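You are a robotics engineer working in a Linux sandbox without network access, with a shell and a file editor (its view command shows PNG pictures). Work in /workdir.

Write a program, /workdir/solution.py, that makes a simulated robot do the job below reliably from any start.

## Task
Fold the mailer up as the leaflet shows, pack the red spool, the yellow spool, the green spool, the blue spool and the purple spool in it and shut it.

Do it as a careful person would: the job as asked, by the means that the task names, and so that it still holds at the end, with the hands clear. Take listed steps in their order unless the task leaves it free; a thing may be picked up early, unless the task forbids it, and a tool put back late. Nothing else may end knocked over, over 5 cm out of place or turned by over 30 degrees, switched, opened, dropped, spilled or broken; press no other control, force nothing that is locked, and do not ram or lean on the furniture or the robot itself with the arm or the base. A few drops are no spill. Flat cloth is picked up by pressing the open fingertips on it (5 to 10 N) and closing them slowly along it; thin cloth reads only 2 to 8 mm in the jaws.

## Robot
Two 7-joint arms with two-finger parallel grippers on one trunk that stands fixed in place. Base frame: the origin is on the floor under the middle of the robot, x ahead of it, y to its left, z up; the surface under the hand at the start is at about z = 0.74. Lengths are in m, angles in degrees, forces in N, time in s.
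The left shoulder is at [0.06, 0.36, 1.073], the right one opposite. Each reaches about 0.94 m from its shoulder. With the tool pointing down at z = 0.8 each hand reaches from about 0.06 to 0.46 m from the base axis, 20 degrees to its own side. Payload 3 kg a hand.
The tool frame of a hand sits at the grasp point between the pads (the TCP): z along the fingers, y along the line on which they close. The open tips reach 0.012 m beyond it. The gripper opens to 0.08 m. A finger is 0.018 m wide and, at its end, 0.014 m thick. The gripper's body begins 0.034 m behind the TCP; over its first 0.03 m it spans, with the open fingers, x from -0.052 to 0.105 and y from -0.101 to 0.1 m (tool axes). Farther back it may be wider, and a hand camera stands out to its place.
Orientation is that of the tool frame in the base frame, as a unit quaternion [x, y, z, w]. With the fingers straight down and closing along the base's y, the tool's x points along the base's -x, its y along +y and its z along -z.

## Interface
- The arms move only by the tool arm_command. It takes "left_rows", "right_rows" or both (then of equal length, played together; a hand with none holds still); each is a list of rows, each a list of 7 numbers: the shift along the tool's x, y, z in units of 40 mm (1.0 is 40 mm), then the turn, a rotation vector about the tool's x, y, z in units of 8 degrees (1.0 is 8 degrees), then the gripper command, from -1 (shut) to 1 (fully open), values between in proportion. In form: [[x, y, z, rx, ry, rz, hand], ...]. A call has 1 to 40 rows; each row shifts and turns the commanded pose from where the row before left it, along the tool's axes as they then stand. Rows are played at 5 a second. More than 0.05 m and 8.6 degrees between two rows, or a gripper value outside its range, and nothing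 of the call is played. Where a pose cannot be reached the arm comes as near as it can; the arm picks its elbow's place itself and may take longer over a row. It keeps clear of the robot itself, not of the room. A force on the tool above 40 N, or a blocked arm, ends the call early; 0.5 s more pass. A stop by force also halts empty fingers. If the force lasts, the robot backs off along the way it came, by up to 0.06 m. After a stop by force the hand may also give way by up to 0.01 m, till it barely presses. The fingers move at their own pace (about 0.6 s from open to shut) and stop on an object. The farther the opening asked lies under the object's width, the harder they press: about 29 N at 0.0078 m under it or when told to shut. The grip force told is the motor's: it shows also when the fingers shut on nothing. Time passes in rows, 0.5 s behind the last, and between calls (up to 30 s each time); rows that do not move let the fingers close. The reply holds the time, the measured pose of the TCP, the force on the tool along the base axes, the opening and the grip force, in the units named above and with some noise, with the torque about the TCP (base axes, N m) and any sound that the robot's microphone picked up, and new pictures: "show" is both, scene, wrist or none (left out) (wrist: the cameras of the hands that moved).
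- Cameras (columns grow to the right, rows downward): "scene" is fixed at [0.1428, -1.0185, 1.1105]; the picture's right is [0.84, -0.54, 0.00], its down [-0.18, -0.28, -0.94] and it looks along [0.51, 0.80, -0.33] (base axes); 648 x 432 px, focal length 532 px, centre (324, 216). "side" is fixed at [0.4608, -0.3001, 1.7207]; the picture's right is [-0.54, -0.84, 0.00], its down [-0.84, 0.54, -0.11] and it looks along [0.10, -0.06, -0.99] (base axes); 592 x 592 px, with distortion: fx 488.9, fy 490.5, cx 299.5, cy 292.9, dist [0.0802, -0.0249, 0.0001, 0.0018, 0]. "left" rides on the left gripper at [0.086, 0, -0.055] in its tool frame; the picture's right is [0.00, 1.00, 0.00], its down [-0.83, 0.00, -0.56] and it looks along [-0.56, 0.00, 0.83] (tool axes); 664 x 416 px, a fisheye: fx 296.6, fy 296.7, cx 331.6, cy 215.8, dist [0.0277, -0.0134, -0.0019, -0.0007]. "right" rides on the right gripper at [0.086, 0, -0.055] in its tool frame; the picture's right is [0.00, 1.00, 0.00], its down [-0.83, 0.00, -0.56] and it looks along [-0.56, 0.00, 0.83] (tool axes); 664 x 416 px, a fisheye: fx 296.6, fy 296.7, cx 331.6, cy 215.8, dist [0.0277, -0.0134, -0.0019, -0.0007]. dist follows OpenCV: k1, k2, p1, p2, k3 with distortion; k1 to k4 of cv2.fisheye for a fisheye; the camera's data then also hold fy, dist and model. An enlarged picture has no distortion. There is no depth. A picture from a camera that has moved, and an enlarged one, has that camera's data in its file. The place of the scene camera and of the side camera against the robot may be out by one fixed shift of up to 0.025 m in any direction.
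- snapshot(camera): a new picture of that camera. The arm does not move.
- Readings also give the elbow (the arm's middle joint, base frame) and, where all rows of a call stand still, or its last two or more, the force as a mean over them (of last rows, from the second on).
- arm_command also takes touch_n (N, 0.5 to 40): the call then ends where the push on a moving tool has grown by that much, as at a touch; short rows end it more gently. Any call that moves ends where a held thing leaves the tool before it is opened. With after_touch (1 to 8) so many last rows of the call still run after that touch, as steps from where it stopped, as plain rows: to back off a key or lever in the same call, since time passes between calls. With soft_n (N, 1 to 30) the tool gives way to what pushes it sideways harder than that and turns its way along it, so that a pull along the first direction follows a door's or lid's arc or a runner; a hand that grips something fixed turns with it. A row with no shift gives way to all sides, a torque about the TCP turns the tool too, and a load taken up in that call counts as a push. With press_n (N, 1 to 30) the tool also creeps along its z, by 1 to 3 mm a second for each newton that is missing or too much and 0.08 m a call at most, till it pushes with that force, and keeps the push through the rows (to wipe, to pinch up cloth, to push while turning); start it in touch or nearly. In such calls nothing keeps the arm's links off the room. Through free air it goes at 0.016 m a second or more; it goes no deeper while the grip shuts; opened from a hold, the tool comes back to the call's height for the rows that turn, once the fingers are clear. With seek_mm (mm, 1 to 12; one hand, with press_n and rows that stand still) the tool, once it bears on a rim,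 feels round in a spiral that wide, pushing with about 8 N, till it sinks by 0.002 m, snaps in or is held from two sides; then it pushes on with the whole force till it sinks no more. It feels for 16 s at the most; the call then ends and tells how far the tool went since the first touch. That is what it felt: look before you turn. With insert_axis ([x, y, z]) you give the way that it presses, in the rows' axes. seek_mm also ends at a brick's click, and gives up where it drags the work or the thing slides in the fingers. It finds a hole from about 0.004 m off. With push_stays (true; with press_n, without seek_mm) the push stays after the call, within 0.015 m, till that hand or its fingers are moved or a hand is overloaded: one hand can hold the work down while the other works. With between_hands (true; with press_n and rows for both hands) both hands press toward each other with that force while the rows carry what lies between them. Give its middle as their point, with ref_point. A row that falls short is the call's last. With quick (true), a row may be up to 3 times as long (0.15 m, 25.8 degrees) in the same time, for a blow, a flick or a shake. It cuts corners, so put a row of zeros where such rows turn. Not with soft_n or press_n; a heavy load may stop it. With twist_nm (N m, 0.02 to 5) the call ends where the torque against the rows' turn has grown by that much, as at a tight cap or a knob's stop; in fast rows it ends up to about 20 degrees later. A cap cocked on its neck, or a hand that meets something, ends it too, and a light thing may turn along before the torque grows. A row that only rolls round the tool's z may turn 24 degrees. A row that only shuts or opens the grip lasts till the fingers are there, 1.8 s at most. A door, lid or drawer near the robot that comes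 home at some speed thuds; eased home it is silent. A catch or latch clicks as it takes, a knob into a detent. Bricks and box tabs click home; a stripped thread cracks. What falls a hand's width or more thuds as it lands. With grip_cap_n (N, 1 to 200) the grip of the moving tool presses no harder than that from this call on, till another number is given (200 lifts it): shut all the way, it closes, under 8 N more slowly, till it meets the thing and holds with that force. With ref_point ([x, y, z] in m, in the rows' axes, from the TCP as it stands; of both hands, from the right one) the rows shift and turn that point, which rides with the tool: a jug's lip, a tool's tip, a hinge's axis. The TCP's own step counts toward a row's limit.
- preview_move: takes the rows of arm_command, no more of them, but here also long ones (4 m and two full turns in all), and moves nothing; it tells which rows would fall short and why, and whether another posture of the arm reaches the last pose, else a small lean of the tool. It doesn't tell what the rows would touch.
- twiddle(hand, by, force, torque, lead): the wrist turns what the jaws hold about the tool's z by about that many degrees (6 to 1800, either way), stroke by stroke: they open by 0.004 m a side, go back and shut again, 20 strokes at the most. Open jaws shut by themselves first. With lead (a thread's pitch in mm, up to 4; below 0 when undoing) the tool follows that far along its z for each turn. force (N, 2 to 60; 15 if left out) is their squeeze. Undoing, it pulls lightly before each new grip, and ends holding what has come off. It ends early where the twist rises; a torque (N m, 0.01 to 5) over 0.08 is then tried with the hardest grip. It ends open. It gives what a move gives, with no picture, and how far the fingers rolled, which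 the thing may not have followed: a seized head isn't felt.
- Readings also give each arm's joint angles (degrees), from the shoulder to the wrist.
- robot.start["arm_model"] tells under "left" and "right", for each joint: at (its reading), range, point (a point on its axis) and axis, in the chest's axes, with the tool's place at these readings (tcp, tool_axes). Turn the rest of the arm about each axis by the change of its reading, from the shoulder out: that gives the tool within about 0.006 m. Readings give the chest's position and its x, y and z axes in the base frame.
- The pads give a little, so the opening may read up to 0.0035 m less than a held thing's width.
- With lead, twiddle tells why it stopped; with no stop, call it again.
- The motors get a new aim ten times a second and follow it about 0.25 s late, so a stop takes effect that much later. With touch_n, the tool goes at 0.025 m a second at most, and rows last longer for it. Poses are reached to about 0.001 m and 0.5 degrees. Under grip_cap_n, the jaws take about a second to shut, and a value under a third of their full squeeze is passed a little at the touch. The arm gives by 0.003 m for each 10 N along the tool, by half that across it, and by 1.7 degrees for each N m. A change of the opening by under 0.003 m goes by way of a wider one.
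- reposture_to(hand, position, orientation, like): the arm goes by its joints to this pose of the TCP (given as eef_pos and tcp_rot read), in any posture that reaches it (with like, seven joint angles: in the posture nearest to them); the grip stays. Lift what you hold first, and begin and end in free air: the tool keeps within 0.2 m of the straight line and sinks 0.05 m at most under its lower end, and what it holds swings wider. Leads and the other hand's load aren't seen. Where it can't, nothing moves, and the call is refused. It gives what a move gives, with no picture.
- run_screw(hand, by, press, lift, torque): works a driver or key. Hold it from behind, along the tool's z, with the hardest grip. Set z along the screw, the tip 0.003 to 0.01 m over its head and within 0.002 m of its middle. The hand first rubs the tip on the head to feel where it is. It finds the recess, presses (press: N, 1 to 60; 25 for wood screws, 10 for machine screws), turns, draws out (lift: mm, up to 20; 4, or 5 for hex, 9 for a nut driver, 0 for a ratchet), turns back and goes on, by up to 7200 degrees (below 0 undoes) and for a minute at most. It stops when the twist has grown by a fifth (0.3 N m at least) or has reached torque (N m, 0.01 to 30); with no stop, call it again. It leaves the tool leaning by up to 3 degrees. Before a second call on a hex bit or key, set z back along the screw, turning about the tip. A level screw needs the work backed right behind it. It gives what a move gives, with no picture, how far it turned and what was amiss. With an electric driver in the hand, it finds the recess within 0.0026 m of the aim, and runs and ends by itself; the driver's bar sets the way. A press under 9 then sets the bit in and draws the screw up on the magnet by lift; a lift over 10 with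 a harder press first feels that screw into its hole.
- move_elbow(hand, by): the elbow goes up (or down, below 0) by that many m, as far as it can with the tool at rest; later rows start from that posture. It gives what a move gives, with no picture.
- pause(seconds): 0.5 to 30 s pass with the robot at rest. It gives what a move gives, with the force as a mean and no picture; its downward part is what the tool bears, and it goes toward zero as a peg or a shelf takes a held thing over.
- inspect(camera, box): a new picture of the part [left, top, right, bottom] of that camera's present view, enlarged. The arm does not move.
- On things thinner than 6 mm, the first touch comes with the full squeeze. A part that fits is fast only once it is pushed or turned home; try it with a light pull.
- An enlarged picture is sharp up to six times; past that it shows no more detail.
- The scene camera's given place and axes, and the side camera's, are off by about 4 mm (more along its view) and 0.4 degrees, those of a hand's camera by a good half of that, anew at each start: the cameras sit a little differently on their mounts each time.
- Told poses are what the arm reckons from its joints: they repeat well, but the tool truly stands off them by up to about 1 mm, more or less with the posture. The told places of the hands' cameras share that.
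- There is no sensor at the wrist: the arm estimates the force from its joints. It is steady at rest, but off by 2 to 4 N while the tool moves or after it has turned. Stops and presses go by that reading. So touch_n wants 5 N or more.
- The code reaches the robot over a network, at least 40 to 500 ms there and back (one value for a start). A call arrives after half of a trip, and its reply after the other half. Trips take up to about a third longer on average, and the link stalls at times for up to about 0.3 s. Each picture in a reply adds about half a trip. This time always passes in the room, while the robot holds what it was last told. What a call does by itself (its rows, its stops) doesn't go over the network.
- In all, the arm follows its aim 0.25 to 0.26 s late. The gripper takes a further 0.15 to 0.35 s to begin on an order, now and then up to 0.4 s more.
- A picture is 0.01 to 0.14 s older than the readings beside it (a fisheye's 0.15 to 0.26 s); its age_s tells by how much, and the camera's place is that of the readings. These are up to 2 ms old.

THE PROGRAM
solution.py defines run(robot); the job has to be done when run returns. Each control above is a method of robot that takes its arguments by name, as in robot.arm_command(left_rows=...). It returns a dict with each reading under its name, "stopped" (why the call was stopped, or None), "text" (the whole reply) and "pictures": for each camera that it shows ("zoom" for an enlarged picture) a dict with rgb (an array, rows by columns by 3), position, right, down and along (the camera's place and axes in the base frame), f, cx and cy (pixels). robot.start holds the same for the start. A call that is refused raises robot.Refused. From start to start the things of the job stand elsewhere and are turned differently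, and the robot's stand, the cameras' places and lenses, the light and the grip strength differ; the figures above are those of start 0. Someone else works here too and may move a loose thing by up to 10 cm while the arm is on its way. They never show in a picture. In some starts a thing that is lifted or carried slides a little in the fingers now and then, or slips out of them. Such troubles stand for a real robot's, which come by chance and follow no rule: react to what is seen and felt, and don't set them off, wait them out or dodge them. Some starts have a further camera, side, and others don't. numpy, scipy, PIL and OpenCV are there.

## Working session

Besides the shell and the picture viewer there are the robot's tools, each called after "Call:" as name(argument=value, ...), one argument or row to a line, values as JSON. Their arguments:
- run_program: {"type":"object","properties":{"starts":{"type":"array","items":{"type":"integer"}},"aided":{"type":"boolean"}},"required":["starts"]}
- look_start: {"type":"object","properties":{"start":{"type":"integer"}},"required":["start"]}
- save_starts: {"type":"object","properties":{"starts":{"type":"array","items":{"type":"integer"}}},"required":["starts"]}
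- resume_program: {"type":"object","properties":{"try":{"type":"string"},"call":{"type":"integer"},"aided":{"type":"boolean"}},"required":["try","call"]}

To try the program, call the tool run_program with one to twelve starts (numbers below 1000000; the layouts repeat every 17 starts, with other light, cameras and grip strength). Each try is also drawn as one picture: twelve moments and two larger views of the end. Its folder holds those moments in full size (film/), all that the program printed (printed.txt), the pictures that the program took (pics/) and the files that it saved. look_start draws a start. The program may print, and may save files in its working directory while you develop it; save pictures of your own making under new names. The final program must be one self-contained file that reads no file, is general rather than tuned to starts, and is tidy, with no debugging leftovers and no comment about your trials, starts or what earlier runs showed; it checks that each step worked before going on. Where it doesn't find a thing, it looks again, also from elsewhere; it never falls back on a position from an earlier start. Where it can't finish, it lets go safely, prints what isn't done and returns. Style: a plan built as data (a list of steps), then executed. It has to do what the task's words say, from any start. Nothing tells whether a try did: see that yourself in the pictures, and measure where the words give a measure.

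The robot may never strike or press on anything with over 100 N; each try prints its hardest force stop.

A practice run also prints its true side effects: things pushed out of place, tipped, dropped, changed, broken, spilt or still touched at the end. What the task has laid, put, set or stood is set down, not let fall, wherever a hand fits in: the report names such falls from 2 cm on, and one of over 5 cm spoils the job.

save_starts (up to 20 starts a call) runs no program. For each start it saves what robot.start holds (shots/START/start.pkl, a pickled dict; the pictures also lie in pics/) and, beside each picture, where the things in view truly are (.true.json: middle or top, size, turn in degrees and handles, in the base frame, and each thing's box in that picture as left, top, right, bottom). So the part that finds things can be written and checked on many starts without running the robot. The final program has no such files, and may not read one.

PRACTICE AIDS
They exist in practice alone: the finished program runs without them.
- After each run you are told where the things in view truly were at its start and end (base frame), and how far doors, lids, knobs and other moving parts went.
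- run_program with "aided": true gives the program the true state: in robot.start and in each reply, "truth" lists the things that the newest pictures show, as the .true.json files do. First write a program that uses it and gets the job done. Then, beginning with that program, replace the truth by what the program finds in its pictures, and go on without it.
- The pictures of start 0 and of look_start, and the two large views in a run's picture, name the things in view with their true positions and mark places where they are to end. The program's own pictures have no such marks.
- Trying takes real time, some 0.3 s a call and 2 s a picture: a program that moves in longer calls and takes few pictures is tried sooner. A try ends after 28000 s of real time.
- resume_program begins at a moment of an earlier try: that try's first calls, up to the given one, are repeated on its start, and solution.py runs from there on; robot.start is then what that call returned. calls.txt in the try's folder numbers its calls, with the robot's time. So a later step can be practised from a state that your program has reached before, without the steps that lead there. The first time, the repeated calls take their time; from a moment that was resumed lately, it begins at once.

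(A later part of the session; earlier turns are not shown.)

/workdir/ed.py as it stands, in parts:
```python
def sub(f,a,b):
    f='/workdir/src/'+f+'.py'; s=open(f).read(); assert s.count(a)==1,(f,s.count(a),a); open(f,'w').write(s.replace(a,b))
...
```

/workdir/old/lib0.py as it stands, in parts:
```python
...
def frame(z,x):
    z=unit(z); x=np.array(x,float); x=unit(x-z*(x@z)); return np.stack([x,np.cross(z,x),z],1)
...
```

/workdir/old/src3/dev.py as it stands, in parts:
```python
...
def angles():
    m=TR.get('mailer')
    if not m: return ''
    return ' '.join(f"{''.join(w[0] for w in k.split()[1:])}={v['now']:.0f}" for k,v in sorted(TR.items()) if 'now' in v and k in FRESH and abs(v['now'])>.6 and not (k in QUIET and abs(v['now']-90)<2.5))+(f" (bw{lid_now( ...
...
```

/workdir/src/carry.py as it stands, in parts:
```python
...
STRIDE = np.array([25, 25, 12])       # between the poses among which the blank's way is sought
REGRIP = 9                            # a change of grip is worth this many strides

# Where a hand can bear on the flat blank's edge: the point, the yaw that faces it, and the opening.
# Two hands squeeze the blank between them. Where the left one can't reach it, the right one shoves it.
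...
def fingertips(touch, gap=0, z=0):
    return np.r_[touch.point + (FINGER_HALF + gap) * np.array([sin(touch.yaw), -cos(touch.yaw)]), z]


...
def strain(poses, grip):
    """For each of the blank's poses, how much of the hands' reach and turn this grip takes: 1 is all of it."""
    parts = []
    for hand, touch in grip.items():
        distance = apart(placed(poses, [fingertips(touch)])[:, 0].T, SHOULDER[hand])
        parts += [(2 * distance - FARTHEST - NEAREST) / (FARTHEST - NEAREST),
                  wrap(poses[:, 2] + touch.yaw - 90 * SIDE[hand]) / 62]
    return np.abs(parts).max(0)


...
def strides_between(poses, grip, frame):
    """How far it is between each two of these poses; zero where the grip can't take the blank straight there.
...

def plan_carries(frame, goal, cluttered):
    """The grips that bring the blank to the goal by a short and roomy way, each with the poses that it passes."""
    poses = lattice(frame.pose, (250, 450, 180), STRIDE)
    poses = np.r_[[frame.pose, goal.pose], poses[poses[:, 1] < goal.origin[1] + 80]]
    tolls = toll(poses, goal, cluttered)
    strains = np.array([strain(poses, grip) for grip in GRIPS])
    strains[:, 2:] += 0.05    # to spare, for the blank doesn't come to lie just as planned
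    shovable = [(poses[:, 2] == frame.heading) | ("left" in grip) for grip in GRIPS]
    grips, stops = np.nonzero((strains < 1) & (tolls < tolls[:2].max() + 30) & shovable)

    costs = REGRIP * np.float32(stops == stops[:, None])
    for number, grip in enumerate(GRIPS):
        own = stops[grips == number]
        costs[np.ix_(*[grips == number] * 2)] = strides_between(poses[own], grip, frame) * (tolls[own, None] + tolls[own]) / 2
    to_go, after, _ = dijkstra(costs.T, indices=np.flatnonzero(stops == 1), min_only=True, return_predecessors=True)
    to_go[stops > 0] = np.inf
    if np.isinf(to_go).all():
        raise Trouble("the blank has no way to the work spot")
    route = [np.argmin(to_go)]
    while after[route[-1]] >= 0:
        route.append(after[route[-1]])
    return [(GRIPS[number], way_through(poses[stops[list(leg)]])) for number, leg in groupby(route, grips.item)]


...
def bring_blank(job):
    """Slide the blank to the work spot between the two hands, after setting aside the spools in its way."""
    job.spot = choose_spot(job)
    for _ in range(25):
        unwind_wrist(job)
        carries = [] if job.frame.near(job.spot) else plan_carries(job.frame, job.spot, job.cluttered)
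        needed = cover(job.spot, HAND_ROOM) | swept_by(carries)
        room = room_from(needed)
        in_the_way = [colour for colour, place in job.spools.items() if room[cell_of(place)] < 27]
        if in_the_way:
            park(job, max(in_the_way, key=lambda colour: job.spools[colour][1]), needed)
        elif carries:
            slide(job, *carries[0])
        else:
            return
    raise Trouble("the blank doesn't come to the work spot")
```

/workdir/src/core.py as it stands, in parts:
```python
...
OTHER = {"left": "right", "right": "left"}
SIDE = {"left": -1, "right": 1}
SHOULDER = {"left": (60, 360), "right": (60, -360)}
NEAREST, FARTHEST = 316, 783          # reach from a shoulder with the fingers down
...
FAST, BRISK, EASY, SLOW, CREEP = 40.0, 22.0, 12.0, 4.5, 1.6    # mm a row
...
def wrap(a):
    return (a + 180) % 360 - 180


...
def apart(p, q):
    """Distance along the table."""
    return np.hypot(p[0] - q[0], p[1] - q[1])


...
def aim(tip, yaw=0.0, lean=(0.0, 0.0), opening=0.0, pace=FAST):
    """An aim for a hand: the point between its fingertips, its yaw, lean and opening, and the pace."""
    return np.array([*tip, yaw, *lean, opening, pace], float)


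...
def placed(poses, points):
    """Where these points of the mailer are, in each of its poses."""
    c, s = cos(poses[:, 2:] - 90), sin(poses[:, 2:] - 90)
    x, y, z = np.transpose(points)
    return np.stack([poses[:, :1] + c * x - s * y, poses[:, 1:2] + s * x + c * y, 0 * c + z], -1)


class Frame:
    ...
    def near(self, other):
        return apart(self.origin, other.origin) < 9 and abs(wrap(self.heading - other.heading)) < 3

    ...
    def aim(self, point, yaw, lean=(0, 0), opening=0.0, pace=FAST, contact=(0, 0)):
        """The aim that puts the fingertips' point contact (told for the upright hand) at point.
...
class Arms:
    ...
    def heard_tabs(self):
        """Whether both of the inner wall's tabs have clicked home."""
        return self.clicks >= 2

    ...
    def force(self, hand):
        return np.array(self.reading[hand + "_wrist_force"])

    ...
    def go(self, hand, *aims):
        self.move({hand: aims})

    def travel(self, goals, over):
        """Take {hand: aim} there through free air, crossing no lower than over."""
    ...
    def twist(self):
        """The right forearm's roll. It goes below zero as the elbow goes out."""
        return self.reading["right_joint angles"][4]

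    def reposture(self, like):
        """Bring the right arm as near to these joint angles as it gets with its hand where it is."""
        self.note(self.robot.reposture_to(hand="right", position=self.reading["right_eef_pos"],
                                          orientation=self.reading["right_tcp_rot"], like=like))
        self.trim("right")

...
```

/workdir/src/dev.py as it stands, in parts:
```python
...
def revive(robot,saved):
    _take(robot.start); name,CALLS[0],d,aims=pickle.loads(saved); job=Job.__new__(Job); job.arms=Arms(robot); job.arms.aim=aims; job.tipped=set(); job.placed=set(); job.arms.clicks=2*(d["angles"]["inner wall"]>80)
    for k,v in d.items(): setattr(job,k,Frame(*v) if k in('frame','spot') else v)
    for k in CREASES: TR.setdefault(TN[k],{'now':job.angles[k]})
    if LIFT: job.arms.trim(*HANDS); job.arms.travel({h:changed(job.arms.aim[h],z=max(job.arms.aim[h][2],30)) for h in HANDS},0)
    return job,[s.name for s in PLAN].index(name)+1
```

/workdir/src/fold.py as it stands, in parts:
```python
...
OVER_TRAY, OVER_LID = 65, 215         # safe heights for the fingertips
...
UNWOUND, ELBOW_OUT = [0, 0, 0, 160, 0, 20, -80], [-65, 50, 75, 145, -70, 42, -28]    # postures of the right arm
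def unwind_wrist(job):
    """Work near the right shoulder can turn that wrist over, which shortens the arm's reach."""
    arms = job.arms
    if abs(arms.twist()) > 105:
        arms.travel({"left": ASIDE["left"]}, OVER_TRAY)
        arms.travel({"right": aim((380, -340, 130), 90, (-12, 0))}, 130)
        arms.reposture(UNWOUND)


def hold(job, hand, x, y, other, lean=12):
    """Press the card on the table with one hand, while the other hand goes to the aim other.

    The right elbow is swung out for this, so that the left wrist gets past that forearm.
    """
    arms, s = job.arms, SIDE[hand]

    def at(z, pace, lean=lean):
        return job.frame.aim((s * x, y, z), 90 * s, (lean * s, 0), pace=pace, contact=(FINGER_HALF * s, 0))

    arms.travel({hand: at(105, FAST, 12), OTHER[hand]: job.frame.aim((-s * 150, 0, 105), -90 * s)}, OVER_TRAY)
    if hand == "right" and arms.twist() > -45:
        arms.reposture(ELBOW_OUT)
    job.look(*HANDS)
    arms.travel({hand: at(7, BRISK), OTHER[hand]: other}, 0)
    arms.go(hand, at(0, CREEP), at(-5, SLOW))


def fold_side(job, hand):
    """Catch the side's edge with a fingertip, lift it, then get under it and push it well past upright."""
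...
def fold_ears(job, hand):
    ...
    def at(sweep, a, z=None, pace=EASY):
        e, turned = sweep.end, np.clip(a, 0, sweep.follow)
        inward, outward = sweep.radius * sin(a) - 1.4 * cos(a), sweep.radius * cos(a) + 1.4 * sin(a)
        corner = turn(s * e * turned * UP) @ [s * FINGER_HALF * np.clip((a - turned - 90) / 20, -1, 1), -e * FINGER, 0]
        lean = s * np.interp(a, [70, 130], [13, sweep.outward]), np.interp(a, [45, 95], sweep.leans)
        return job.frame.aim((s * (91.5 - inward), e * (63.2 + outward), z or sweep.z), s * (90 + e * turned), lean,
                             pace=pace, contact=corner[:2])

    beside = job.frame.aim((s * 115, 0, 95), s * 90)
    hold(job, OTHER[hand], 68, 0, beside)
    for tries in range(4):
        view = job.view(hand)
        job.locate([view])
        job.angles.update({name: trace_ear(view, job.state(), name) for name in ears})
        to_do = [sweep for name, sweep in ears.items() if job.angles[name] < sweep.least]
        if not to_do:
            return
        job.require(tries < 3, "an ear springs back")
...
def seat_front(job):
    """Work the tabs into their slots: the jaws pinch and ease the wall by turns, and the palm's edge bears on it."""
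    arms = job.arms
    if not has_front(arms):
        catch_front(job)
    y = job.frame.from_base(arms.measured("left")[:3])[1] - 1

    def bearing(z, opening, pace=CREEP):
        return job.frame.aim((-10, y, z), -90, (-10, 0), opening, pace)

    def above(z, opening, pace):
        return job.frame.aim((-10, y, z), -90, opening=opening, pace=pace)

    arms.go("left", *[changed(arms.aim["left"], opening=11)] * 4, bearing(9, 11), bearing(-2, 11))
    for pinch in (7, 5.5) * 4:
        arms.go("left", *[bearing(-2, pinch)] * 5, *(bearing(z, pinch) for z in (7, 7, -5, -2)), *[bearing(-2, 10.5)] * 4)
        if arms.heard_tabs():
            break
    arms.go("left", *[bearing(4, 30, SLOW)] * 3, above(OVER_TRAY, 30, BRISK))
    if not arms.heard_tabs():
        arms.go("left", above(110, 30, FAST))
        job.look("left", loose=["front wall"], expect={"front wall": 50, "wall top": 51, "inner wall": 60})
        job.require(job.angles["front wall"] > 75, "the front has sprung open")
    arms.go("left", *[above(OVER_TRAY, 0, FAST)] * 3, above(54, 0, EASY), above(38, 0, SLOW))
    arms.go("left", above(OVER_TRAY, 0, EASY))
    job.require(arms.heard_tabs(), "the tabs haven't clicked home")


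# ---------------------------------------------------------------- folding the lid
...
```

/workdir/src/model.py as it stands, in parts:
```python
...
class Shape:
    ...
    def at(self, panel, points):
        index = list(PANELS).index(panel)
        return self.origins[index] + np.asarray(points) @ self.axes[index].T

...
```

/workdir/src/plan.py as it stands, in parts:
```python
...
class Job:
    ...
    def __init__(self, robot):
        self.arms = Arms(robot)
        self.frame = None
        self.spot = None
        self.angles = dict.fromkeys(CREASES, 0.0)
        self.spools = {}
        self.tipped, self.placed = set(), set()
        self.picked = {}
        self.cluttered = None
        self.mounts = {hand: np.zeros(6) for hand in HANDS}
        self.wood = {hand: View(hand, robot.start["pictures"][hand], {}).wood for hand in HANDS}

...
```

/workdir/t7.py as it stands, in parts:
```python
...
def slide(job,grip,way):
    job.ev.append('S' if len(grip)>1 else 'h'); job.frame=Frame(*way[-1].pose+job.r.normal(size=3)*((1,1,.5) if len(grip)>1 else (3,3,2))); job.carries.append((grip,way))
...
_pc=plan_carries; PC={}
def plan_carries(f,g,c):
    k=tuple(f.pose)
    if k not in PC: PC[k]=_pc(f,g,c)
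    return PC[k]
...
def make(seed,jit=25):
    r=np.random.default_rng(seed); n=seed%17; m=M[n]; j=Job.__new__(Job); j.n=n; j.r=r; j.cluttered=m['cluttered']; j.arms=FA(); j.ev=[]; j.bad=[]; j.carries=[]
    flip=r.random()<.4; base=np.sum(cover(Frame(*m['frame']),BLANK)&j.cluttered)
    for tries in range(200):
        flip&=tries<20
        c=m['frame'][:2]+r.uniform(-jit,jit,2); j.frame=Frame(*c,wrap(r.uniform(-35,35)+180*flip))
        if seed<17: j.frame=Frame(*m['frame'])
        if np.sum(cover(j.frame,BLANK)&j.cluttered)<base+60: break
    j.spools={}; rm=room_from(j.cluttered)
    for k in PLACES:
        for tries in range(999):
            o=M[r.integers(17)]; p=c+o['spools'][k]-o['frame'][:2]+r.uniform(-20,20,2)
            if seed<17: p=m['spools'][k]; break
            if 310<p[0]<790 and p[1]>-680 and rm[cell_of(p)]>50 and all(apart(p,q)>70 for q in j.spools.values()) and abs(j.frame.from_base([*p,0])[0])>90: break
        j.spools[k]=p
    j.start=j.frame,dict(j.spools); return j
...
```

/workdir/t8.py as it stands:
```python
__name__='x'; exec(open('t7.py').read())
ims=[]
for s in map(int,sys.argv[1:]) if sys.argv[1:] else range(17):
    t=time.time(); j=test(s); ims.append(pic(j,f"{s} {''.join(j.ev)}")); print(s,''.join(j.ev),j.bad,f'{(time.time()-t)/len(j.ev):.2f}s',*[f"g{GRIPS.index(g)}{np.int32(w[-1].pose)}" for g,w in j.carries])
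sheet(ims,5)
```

```bash
cd /workdir && cp -r src old/src_078 && cat ed.py rs mk && cat > tmp/e.py <<'EOF'
from ed import *
sub('fold','''        arms.travel({"right": aim((380, -340, 130), 90, (-12, 0))}, 130)
''','''        arms.travel({"right": aim((380, -340, OVER_LID), 90, (-12, 0))}, OVER_LID)
''')
sub('fold','''    arms.travel({hand: at(105, FAST, 12), OTHER[hand]: job.frame.aim((-s * 150, 0, 105), -90 * s)}, OVER_TRAY)
    if hand == "right" and arms.twist() > -45:
        arms.reposture(ELBOW_OUT)
''','''    arms.travel({hand: at(105, FAST, 12), OTHER[hand]: job.frame.aim((-s * 150, 0, 105), -90 * s)}, OVER_TRAY)
    if hand == "right" and arms.twist() > -45:
        arms.go(hand, at(OVER_LID, FAST, 12))    # high up, for the hand swings on the way
        arms.reposture(ELBOW_OUT)
        arms.travel({hand: at(105, FAST, 12)}, 0)
''')
sub('fold','''    beside = job.frame.aim((s * 115, 0, 95), s * 90)
''','''    if job.angles[hand + " side"] < 66 and max(map(job.angles.get, ears)) < 20:
        fold_side(job, hand)
    beside = job.frame.aim((s * 115, 0, 95), s * 90)
''')
sub('carry','''    """For each of the blank's poses, how much of the hands' reach and turn this grip takes: 1 is all of it."""
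    parts = []
    for hand, touch in grip.items():
        distance = apart(placed(poses, [fingertips(touch)])[:, 0].T, SHOULDER[hand])
        parts += [(2 * distance - FARTHEST - NEAREST) / (FARTHEST - NEAREST),
                  wrap(poses[:, 2] + touch.yaw - 90 * SIDE[hand]) / 62]
''','''    """For each of the blank's poses, how much of the arms' reach, turn and room this grip takes: 1 is all of it."""
    tips = {hand: placed(poses, [fingertips(touch)])[:, 0, :2] for hand, touch in grip.items()}
    parts = []
    for hand, touch in grip.items():
        parts += [(2 * apart(tips[hand].T, SHOULDER[hand]) - FARTHEST - NEAREST) / (FARTHEST - NEAREST),
                  wrap(poses[:, 2] + touch.yaw - 90 * SIDE[hand]) / 62]
        if OTHER[hand] in grip:
            arm = np.linspace(SHOULDER[hand], tips[hand], 20)
            parts.append(ARM_ROOM / np.linalg.norm(arm - tips[OTHER[hand]], axis=2).min(0))
''')
sub('carry','''REGRIP = 9                            # a change of grip is worth this many strides
''','''REGRIP = 9                            # a change of grip is worth this many strides
ARM_ROOM = 178                        # a hand keeps this far from the other arm
''')
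sub('carry','''def plan_carries(frame, goal, cluttered):
    """The grips that bring the blank to the goal by a short and roomy way, each with the poses that it passes."""
''','''def plan_carries(frame, goal, cluttered, fruitless):
    """The grips that bring the blank to the goal by a short and roomy way, each with the poses that it passes.

    A grip that was fruitless is taken again only for want of another.
    """
''')
sub('carry','''        costs[np.ix_(*[grips == number] * 2)] = strides_between(poses[own], grip, frame) * (tolls[own, None] + tolls[own]) / 2
''','''        rates = (tolls[own, None] + tolls[own]) / 2 * 20 ** fruitless.count(grip)
        costs[np.ix_(*[grips == number] * 2)] = strides_between(poses[own], grip, frame) * rates
''')
sub('carry','''plan_carries(job.frame, job.spot, job.cluttered)''','''plan_carries(job.frame, job.spot, job.cluttered, job.fruitless)''')
sub('carry','''            slide(job, *carries[0])
''','''            grip, way = carries[0]
            job.fruitless.append(grip)
            slide(job, grip, way)
            if not job.frame.near(way[0]):
                job.fruitless.clear()
''')
sub('plan','''        self.picked = {}
''','''        self.picked = {}
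        self.fruitless = []
''')
EOF
PYTHONPATH=. python3 tmp/e.py && sed -i 's/def plan_carries(f,g,c):/def plan_carries(f,g,c,fl):/; s/_pc(f,g,c)/_pc(f,g,c,fl)/; s/j.ev=\[\]; j.bad/j.fruitless=[]; j.ev=[]; j.bad/' t7.py && sed -i 's/job.tipped=set(); job.placed=set();/job.tipped=set(); job.placed=set(); job.fruitless=[];/' src/dev.py && ./mk && python3 t8.py
```

```text
def sub(f,a,b):
    f='/workdir/src/'+f+'.py'; s=open(f).read(); assert s.count(a)==1,(f,s.count(a),a); open(f,'w').write(s.replace(a,b))
def between(f,a,z,b):
    """replace from a up to (not including) z"""
    f='/workdir/src/'+f+'.py'; s=open(f).read(); assert s.count(a)==1,(f,s.count(a),a); i=s.index(a); j=s.index(z,i+1) if z else len(s); open(f,'w').write(s[:i]+b+s[j:])
#!/usr/bin/env python3
# ./rs RUN 'step done prefix' nsteps ['extra code']  -> builds a resuming solution.py
import sys,pickle,glob,os,zlib
f=open(sorted(glob.glob(f'runs/{sys.argv[1]}*'))[-1]+'/jobs.pkl','rb')
while True:
    r=pickle.load(f)
    if r[0].startswith(sys.argv[2]): break
open('tmp/x.py','w').write(f'''
import zlib
SAVED=zlib.decompress({zlib.compress(pickle.dumps(r))!r})
def after(job): pass
{sys.argv[4] if len(sys.argv)>4 else ''}
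def run(robot):
    try:
        job,i=revive(robot,SAVED); NOW['job']=job
        for s in PLAN[i:i+{sys.argv[3]}]:
            NOW['step']=s.name; log('##',s.name,CALLS[0]); unwind_wrist(job); s.act(job,*s.arguments)
            pickle.dump((s.name,CALLS[0],{{k:(v.pose if isinstance(v,Frame) else v) for k,v in vars(job).items() if k!='arms'}},job.arms.aim),open('jobs.pkl','ab'))
        after(job)
    except Exception: log(traceback.format_exc()[-700:])
''')
os.system('./mk tmp/x.py'); print('resume at call',r[1])
#!/bin/sh
cd /workdir; cat src/core.py src/model.py src/eyes.py src/fold.py src/carry.py src/plan.py src/dev.py $1 > solution.py; python3 -c "exec(open('solution.py').read())"
0 ppSSS [] 0.59s g1[ 535 -257 -215] g7[ 509 -256 -311] g0[ 475 -180 -360]
1 pppS [] 0.14s g0[ 475 -180    0]
2 pphS [] 0.40s g10[ 495 -322  -33] g0[ 475 -200   -2]
3 pppS [] 0.20s g0[ 435 -150    6]
4 ppSS [] 0.47s g2[ 537 -354   -8] g0[ 475 -180    0]
5 pppS [] 0.25s g0[ 475 -180    0]
6 pppS [] 0.18s g0[ 475 -200   -3]
7 pphS [] 0.32s g13[ 529 -405    9] g0[ 475 -200   -3]
8 ppS [] 0.30s g0[ 475 -180    0]
9 ppS [] 0.29s g0[ 475 -180    0]
10 ppppSS [] 0.41s g2[ 548 -259  -15] g0[ 475 -180    0]
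11 ppppS [] 0.24s g0[ 475 -180    0]
12 ppS [] 0.15s g0[ 465 -210   -3]
13 ppS [] 0.38s g0[ 475 -180    0]
14 ppphS [] 0.20s g14[ 468 -365   32] g0[ 475 -230   -9]
15 pppS [] 0.20s g0[ 475 -180    0]
16 ppSSS [] 0.54s g1[ 545 -281  147] g7[ 495 -255   51] g0[ 475 -180    0]
```

```bash
cd /workdir && ./rs 078_start320 'seat' 0 '
def after(job):
    arms=job.arms
    for x,y in ((-10,-60),(-45,-52)):
        A=lambda z,p: job.frame.aim((x,y,z),-90,pace=p)
        arms.go("left",A(65,FAST),A(54,EASY))
        for z in (38,35,32):
            arms.go("left",A(z,SLOW)); log(x,y,z,[TR[TN[k]]["now"] for k in TRAY[:3]])
        arms.wait(2)
        arms.go("left",A(65,EASY)); log("up",[TR[TN[k]]["now"] for k in TRAY[:3]])
'
```

```text
resume at call 142
```

Call:
resume_program(
  try="078_start320",
  call=142,
  aided=true,
)

```text
start 320: the program ran to its end; ended at 290 s after 12 calls; force stops 1, the hardest at 40 N; side effects: sample box back is still touched; sample box lid is still touched; sample box right side is still touched; picture: runs/079_start320/film.png
truly, at the start (base frame, m): mailer middle [0.518, -0.468, 0.741], turned -58.0 degrees; red spool middle [0.35, -0.667, 0.751], turned 98.0 degrees; mailer inside top [0.519, -0.467, 0.743], turned -58.0 degrees; yellow spool middle [0.599, -0.631, 0.751], turned -66.0 degrees; green spool middle [0.665, -0.657, 0.751], turned -23.0 degrees; blue spool middle [0.525, -0.258, 0.751], turned 160.0 degrees; purple spool middle [0.599, -0.19, 0.751], turned 155.0 degrees; mailer front wall middle [0.442, -0.515, 0.741], turned to -0.0 degrees (shut 90.0, open 0.0); mailer wall top middle [0.42, -0.529, 0.741], turned to -0.0 degrees (shut 90.0, open 0.0); mailer inner wall middle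 [0.399, -0.543, 0.741], turned to 0.0 degrees (shut 90.0, open 0.0); mailer left front ear middle [0.379, -0.42, 0.741], turned to -0.0 degrees (shut 90.0, open 0.0); folded blue t-shirt middle [0.736, -0.034, 0.77], turned -89.0 degrees; mailer left side middle [0.457, -0.371, 0.741], turned to 0.0 degrees (shut 90.0, open 0.0); mailer right front ear middle [0.501, -0.613, 0.741], turned to -0.0 degrees (shut 90.0, open 0.0); folded yellow t-shirt middle [0.741, -0.028, 0.75], turned -91.0 degrees; mailer right side middle [0.578, -0.564, 0.741], turned to 0.0 degrees (shut 90.0, open 0.0)
truly, at the end (base frame, m): mailer middle [0.488, -0.23, 0.742], turned -99.0 degrees; red spool middle [0.35, -0.667, 0.751], turned 98.0 degrees; mailer inside top [0.489, -0.23, 0.743], turned -99.0 degrees; yellow spool middle [0.599, -0.631, 0.751], turned -66.0 degrees; green spool middle [0.665, -0.657, 0.751], turned -23.0 degrees; blue spool middle [0.466, -0.015, 0.751], turned 174.0 degrees; purple spool middle [0.579, -0.035, 0.751], turned 142.0 degrees; mailer right back ear middle [0.542, -0.305, 0.764], turned to 87.2 degrees (shut 90.0, open 0.0); mailer left front ear middle [0.434, -0.158, 0.764], turned to 89.6 degrees (shut 90.0, open 0.0); mailer wall top middle [0.425, -0.22, 0.787], turned to 90.7 degrees (shut 90.0, open 0.0); mailer inner wall middle [0.429, -0.221, 0.764], turned to 88.4 degrees (shut 90.0, open 0.0); mailer back wall middle [0.576, -0.243, 0.741], turned to -0.1 degrees (shut 90.0, open 0.0); mailer front wall middle [0.421, -0.22, 0.764], turned to 89.3 degrees (shut 90.0, open 0.0); mailer right lid wing middle [0.646, -0.358, 0.742], turned to 0.5 degrees (shut 90.0, open 0.0); mailer left side middle [0.501, -0.139, 0.764], turned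 to 89.4 degrees (shut 90.0, open 0.0); mailer lid middle [0.659, -0.255, 0.742], turned to 0.2 degrees (shut 90.0, open 0.0)
truly, parts that move: mailer front wall turns from 90 (shut) to 0 (open) degrees: -0 at the start, -0 to 91.3 on the way, 89.3 at the end; mailer wall top turns from 90 (shut) to 0 (open) degrees: -0 at the start, -0 to 90.7 on the way, 90.7 at the end; mailer inner wall turns from 90 (shut) to 0 (open) degrees: 0 at the start, -1.4 to 108.7 on the way, 88.4 at the end; mailer left front ear turns from 90 (shut) to 0 (open) degrees: -0 at the start, -7.2 to 137.2 on the way, 89.6 at the end; mailer left side turns from 90 (shut) to 0 (open) degrees: 0 at the start, -0.2 to 137.9 on the way, 89.4 at the end; mailer right front ear turns from 90 (shut) to 0 (open) degrees: -0 at the start, -5.7 to 118.7 on the way, 89.6 at the end; mailer right side turns from 90 (shut) to 0 (open) degrees: 0 at the start, -0.2 to 137.2 on the way, 79 at the end; mailer back wall turns from 90 (shut) to 0 (open) degrees: -0 at the start, -0.2 to 0.2 on the way, -0.1 at the end
```

```bash
cd /workdir && ./lg 079 | cut -c1-150; ./lg 078_start320 | grep -E '^ \.' | sed -n '95,125p' | cut -c1-130
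```

```text
 .143 276s 488,-230,-9 wt82 iw96 rbe87 t0 | [-12 -60 54] F[3 1 1] o0.0 g30 j-22 | [64 108 5] F[3 4 19] o0.0 g0 j-70
 .144 277s 488,-230,-9 wt83 iw96 rbe87 t0 | [-12 -59 48] F[-3 -3 19] o0.0 g29 j-22 | [64 108 5] F[2 5 18] o0.0 g0 j-70
-10 -60 38 [90.6, 82.8, 96.2]
 .145 278s 488,-230,-9 wt86 iw93 rbe87 t0 | [-11 -59 48] F[-5 -5 25] o0.0 g29 j-22 | [64 108 5] F[3 5 18] o0.0 g0 j-70
-10 -60 35 [90.7, 86.1, 92.9]
 .146 278s 488,-230,-9 rbe87 t0 | [-11 -59 48] F[-8 -7 31] o0.0 g29 j-22 | [64 108 5] F[3 6 18] o0.0 g0 j-70
-10 -60 32 [90.7, 89.2, 89.9]
 .147 281s 488,-230,-9 rbe87 t0 | [-11 -59 48] F[-8 -7 30] o0.0 g29 j-22 | [64 108 5] F[3 6 18] o0.0 g0 j-70
 .148 282s 488,-230,-9 rbe87 t0 | [-11 -60 66] F[3 1 -2] o0.0 g30 j-21 | [64 108 5] F[3 4 19] o0.0 g0 j-70
up [89.3, 90.7, 88.4]
 .149 283s 488,-230,-9 rbe87 t0 | [-47 -52 55] F[4 2 -1] o0.0 g30 j-22 | [64 108 5] F[3 6 19] o0.0 g0 j-70
 .150 285s 488,-230,-9 rbe87 t0 | [-47 -51 47] F[-4 -4 18] o0.0 g29 j-22 | [64 108 5] F[2 7 18] o0.0 g0 j-70
-45 -52 38 [90.6, 90.7, 88.4]
 .151 285s 488,-230,-9 rbe87 t0 | [-47 -51 47] F[-5 -5 23] o0.0 g29 j-22 | [64 108 5] F[2 7 18] o0.0 g0 j-70
-45 -52 35 [90.6, 90.7, 88.4]
 .152 286s 488,-230,-9 rbe87 t0 | [-47 -51 46] F[-4 -4 28] o0.0 g30 j-22 | [64 108 5] F[2 7 18] o0.0 g0 j-70
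-45 -52 32 [90.6, 90.7, 88.4]
 .153 289s 488,-230,-9 rbe87 t0 | [-47 -51 46] F[-5 -4 28] o0.0 g30 j-22 | [64 108 5] F[2 7 18] o0.0 g0 j-70
 .154 290s 488,-230,-9 rbe87 t0 | [-47 -53 66] F[3 1 -1] o0.0 g29 j-21 | [64 108 5] F[2 6 19] o0.0 g0 j-70
up [89.3, 90.7, 88.4]
 .143 277s 487,-229,-9 wt82 iw96 t0 | [-41 -62 70] F[3 2 -1] o34.0 g0 j-21 | [116 226 97] F[0 -0 -0] o0.0 g0 j-44
 .145 278s 487,-229,-9 wt82 iw96 t0 | [-41 -62 8] F[3 1 0] o34.0 g0 j-24 | [116 226 97] F[0 1 0] o0.0 g0 j-44
 .146 280s 488,-229,-9 wt83 iw98 t0 | [-40 -64 5] F[3 1 0] o8.8 g38 j-24 | [116 225 97] F[1 1 0] o0.0 g0 j-44
 .147 282s 488,-229,-9 wt83 iw98 t0 | [-40 -64 5] F[3 0 -0] o9.2 g38 j-24 | [118 243 47] F[-1 0 1] o0.0 g0 j-45
 .148 284s 485,-229,-9 wt83 iw98 t17 | [-40 -63 7] F[3 1 -0] o9.2 g38 j-40 | [117 246 47] F[-1 1 0] o0.0 g0 j-45
 .149 286s 486,-225,-7 wt83 iw98 bw50 t16 | [-40 -63 6] F[1 -1 0] o9.2 g37 j-39 | [76 245 48] F[4 2 -0] o0.0 g0 j-47
 .150 289s 491,-227,-6 wt83 iw98 bw34 l12 t2 | [-40 -64 5] F[-4 -2 19] o9.2 g39 j-24 | [77 222 90] F[2 2 -2] o0.0 g0 j-46
 .151 293s 486,-231,-9 wt83 iw98 bw93 l22 t3 | [-40 -64 4] F[-4 -6 19] o9.2 g38 j-25 | [63 25 169] F[7 15 14] o0.0 g0 j-49
 .152 296s 485,-232,-10 wt83 iw97 bw93 l22 t3 | [-41 -64 4] F[-3 -7 18] o9.2 g38 j-25 | [62 27 168] F[8 14 13] o0.0 g0 j-49
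 .153 299s 488,-231,-9 wt83 iw97 bw93 t0 | [-40 -64 5] F[-1 -3 18] o9.2 g38 j-24 | [175 206 123] F[-1 0 -1] o0.0 g0 j-42
 .154 302s 487,-229,-9 wt82 iw97 bw93 t0 | [-40 -63 70] F[3 1 -1] o34.0 g0 j-21 | [177 207 123] F[-0 1 -0] o0.0 g0 j-42
 .155 305s 487,-229,-9 bw42 l8 t0 | [-171 69 216] F[2 0 0] o60.2 g0 j-9 | [169 71 215] F[1 -0 1] o59.8 g0 j-42
 .158 311s 487,-229,-9 bw44 l8 t0 | [-114 148 97] F[2 2 -1] o2.4 g38 j24 | [112 148 97] F[3 -0 2] o2.4 g38 j-21
 .159 316s 486,-228,-9 bw44 l8 rw110 t1 | [-113 149 97] F[2 3 -0] o2.4 g38 j24 | [78 130 113] F[0 -2 -2] o2.4 g38 j-53
 .160 318s 486,-228,-9 bw44 l8 rw110 t1 | [-113 149 98] F[1 4 -1] o2.4 g38 j24 | [78 130 113] F[-0 -1 -2] o2.4 g38 j-53
 .161 326s 487,-229,-9 bw44 l9 rw61 t0 | [-114 148 97] F[3 1 -1] o2.4 g38 j24 | [141 146 100] F[2 -1 2] o38.4 g0 j-19
 .162 331s 487,-227,-9 bw43 l9 lw2 rw172 t1 | [-113 149 97] F[0 2 -0] o2.4 g38 j24 | [72 146 98] F[6 -2 1] o4.4 g38 j-19
 .163 336s 486,-227,-10 bw42 l10 lw113 rw172 t1 | [-79 129 113] F[-4 2 3] o2.4 g38 j2 | [69 148 99] F[3 -1 -0] o4.4 g38 j-19
 .164 338s 486,-227,-10 bw42 l10 lw113 rw172 t1 | [-79 129 113] F[-5 2 3] o2.4 g38 j2 | [69 148 99] F[2 -1 0] o4.1 g38 j-19
 .165 346s 486,-226,-10 bw41 l10 lw62 rw172 t2 | [-143 144 99] F[3 1 -0] o38.4 g0 j26 | [69 148 99] F[3 -0 -0] o4.1 g38 j-19
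 .166 351s 486,-227,-9 bw43 l8 lw172 rw172 t1 | [-71 146 98] F[-1 1 -1] o4.8 g38 j25 | [72 147 99] F[6 2 2] o4.4 g38 j-19
 .167 361s 488,-231,-8 bw43 l9 lw172 rw104 t1 | [-71 145 99] F[2 1 1] o4.4 g38 j25 | [48 188 151] F[3 -1 3] o2.7 g38 j12
 .168 362s 488,-231,-8 bw43 l9 lw172 rw104 t1 | [-71 145 99] F[2 1 1] o4.4 g38 j25 | [48 187 151] F[3 -1 3] o2.7 g38 j12
 .169 366s 488,-229,-9 bw46 l8 f102 lw172 rw104 t0 | [-71 143 98] F[0 -3 -1] o4.4 g38 j25 | [47 150 142] F[4 1 2] o2.4 g38 j143
 .170 369s 489,-228,-9 bw46 l7 f55 lw172 rw104 t0 | [-71 144 99] F[0 -0 1] o4.4 g38 j26 | [48 164 155] F[4 -2 -2] o2.7 g38 j63
 .171 372s 490,-228,-9 bw46 l8 f53 lw104 rw104 t0 | [-141 142 99] F[4 1 -1] o38.4 g0 j26 | [48 163 155] F[1 -3 1] o2.4 g38 j62
 .172 375s 490,-229,-9 bw44 l8 f51 lw104 rw104 t0 | [-142 142 98] F[2 1 -0] o38.4 g0 j26 | [47 149 202] F[0 -4 1] o24.5 g0 j60
 .173 380s 490,-229,-9 bw44 l8 f51 lw104 rw104 t0 | [-170 66 215] F[2 1 -1] o60.5 g0 j-8 | [169 67 215] F[0 0 -0] o59.5 g0 j2
 .176 382s 490,-229,-9 bw44 lw104 rw104 t0 | [-256 -1 201] F[3 0 0] o79.9 g0 j-6 | [253 0 200] F[1 2 5] o79.6 g0 j4
 .179 386s 490,-229,-9 wt82 bw44 l8 f51 lw104 t0 | [-255 -1 201] F[2 0 -0] o79.9 g0 j-6 | [453 -73 76] F[-1 1 0] o63.6 g0 j0
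 .181 389s 490,-229,-9 wt82 bw44 l8 f51 lw104 t0 | [-256 -1 201] F[3 2 -0] o79.9 g0 j-6 | [453 -72 6] F[0 1 1] o37.1 g38 j4
```

```bash
cd /workdir && cat > tmp/e.py <<'EOF'
from ed import *
sub('fold','''    arms.go("left", *[above(OVER_TRAY, 0, FAST)] * 3, above(54, 0, EASY), above(38, 0, SLOW))
''','''    arms.go("left", *[above(OVER_TRAY, 0, FAST)] * 3, above(54, 0, EASY), above(38, 0, SLOW))
    for z in np.arange(36.5, 27, -1.5):    # it takes some 30 N to push the tabs all the way in
        if arms.heard_tabs() and np.linalg.norm(arms.force("left")) < 32:
            arms.go("left", above(z, 0, CREEP))
''')
EOF
PYTHONPATH=. python3 tmp/e.py && ./mk
```

```text
(no output)
```

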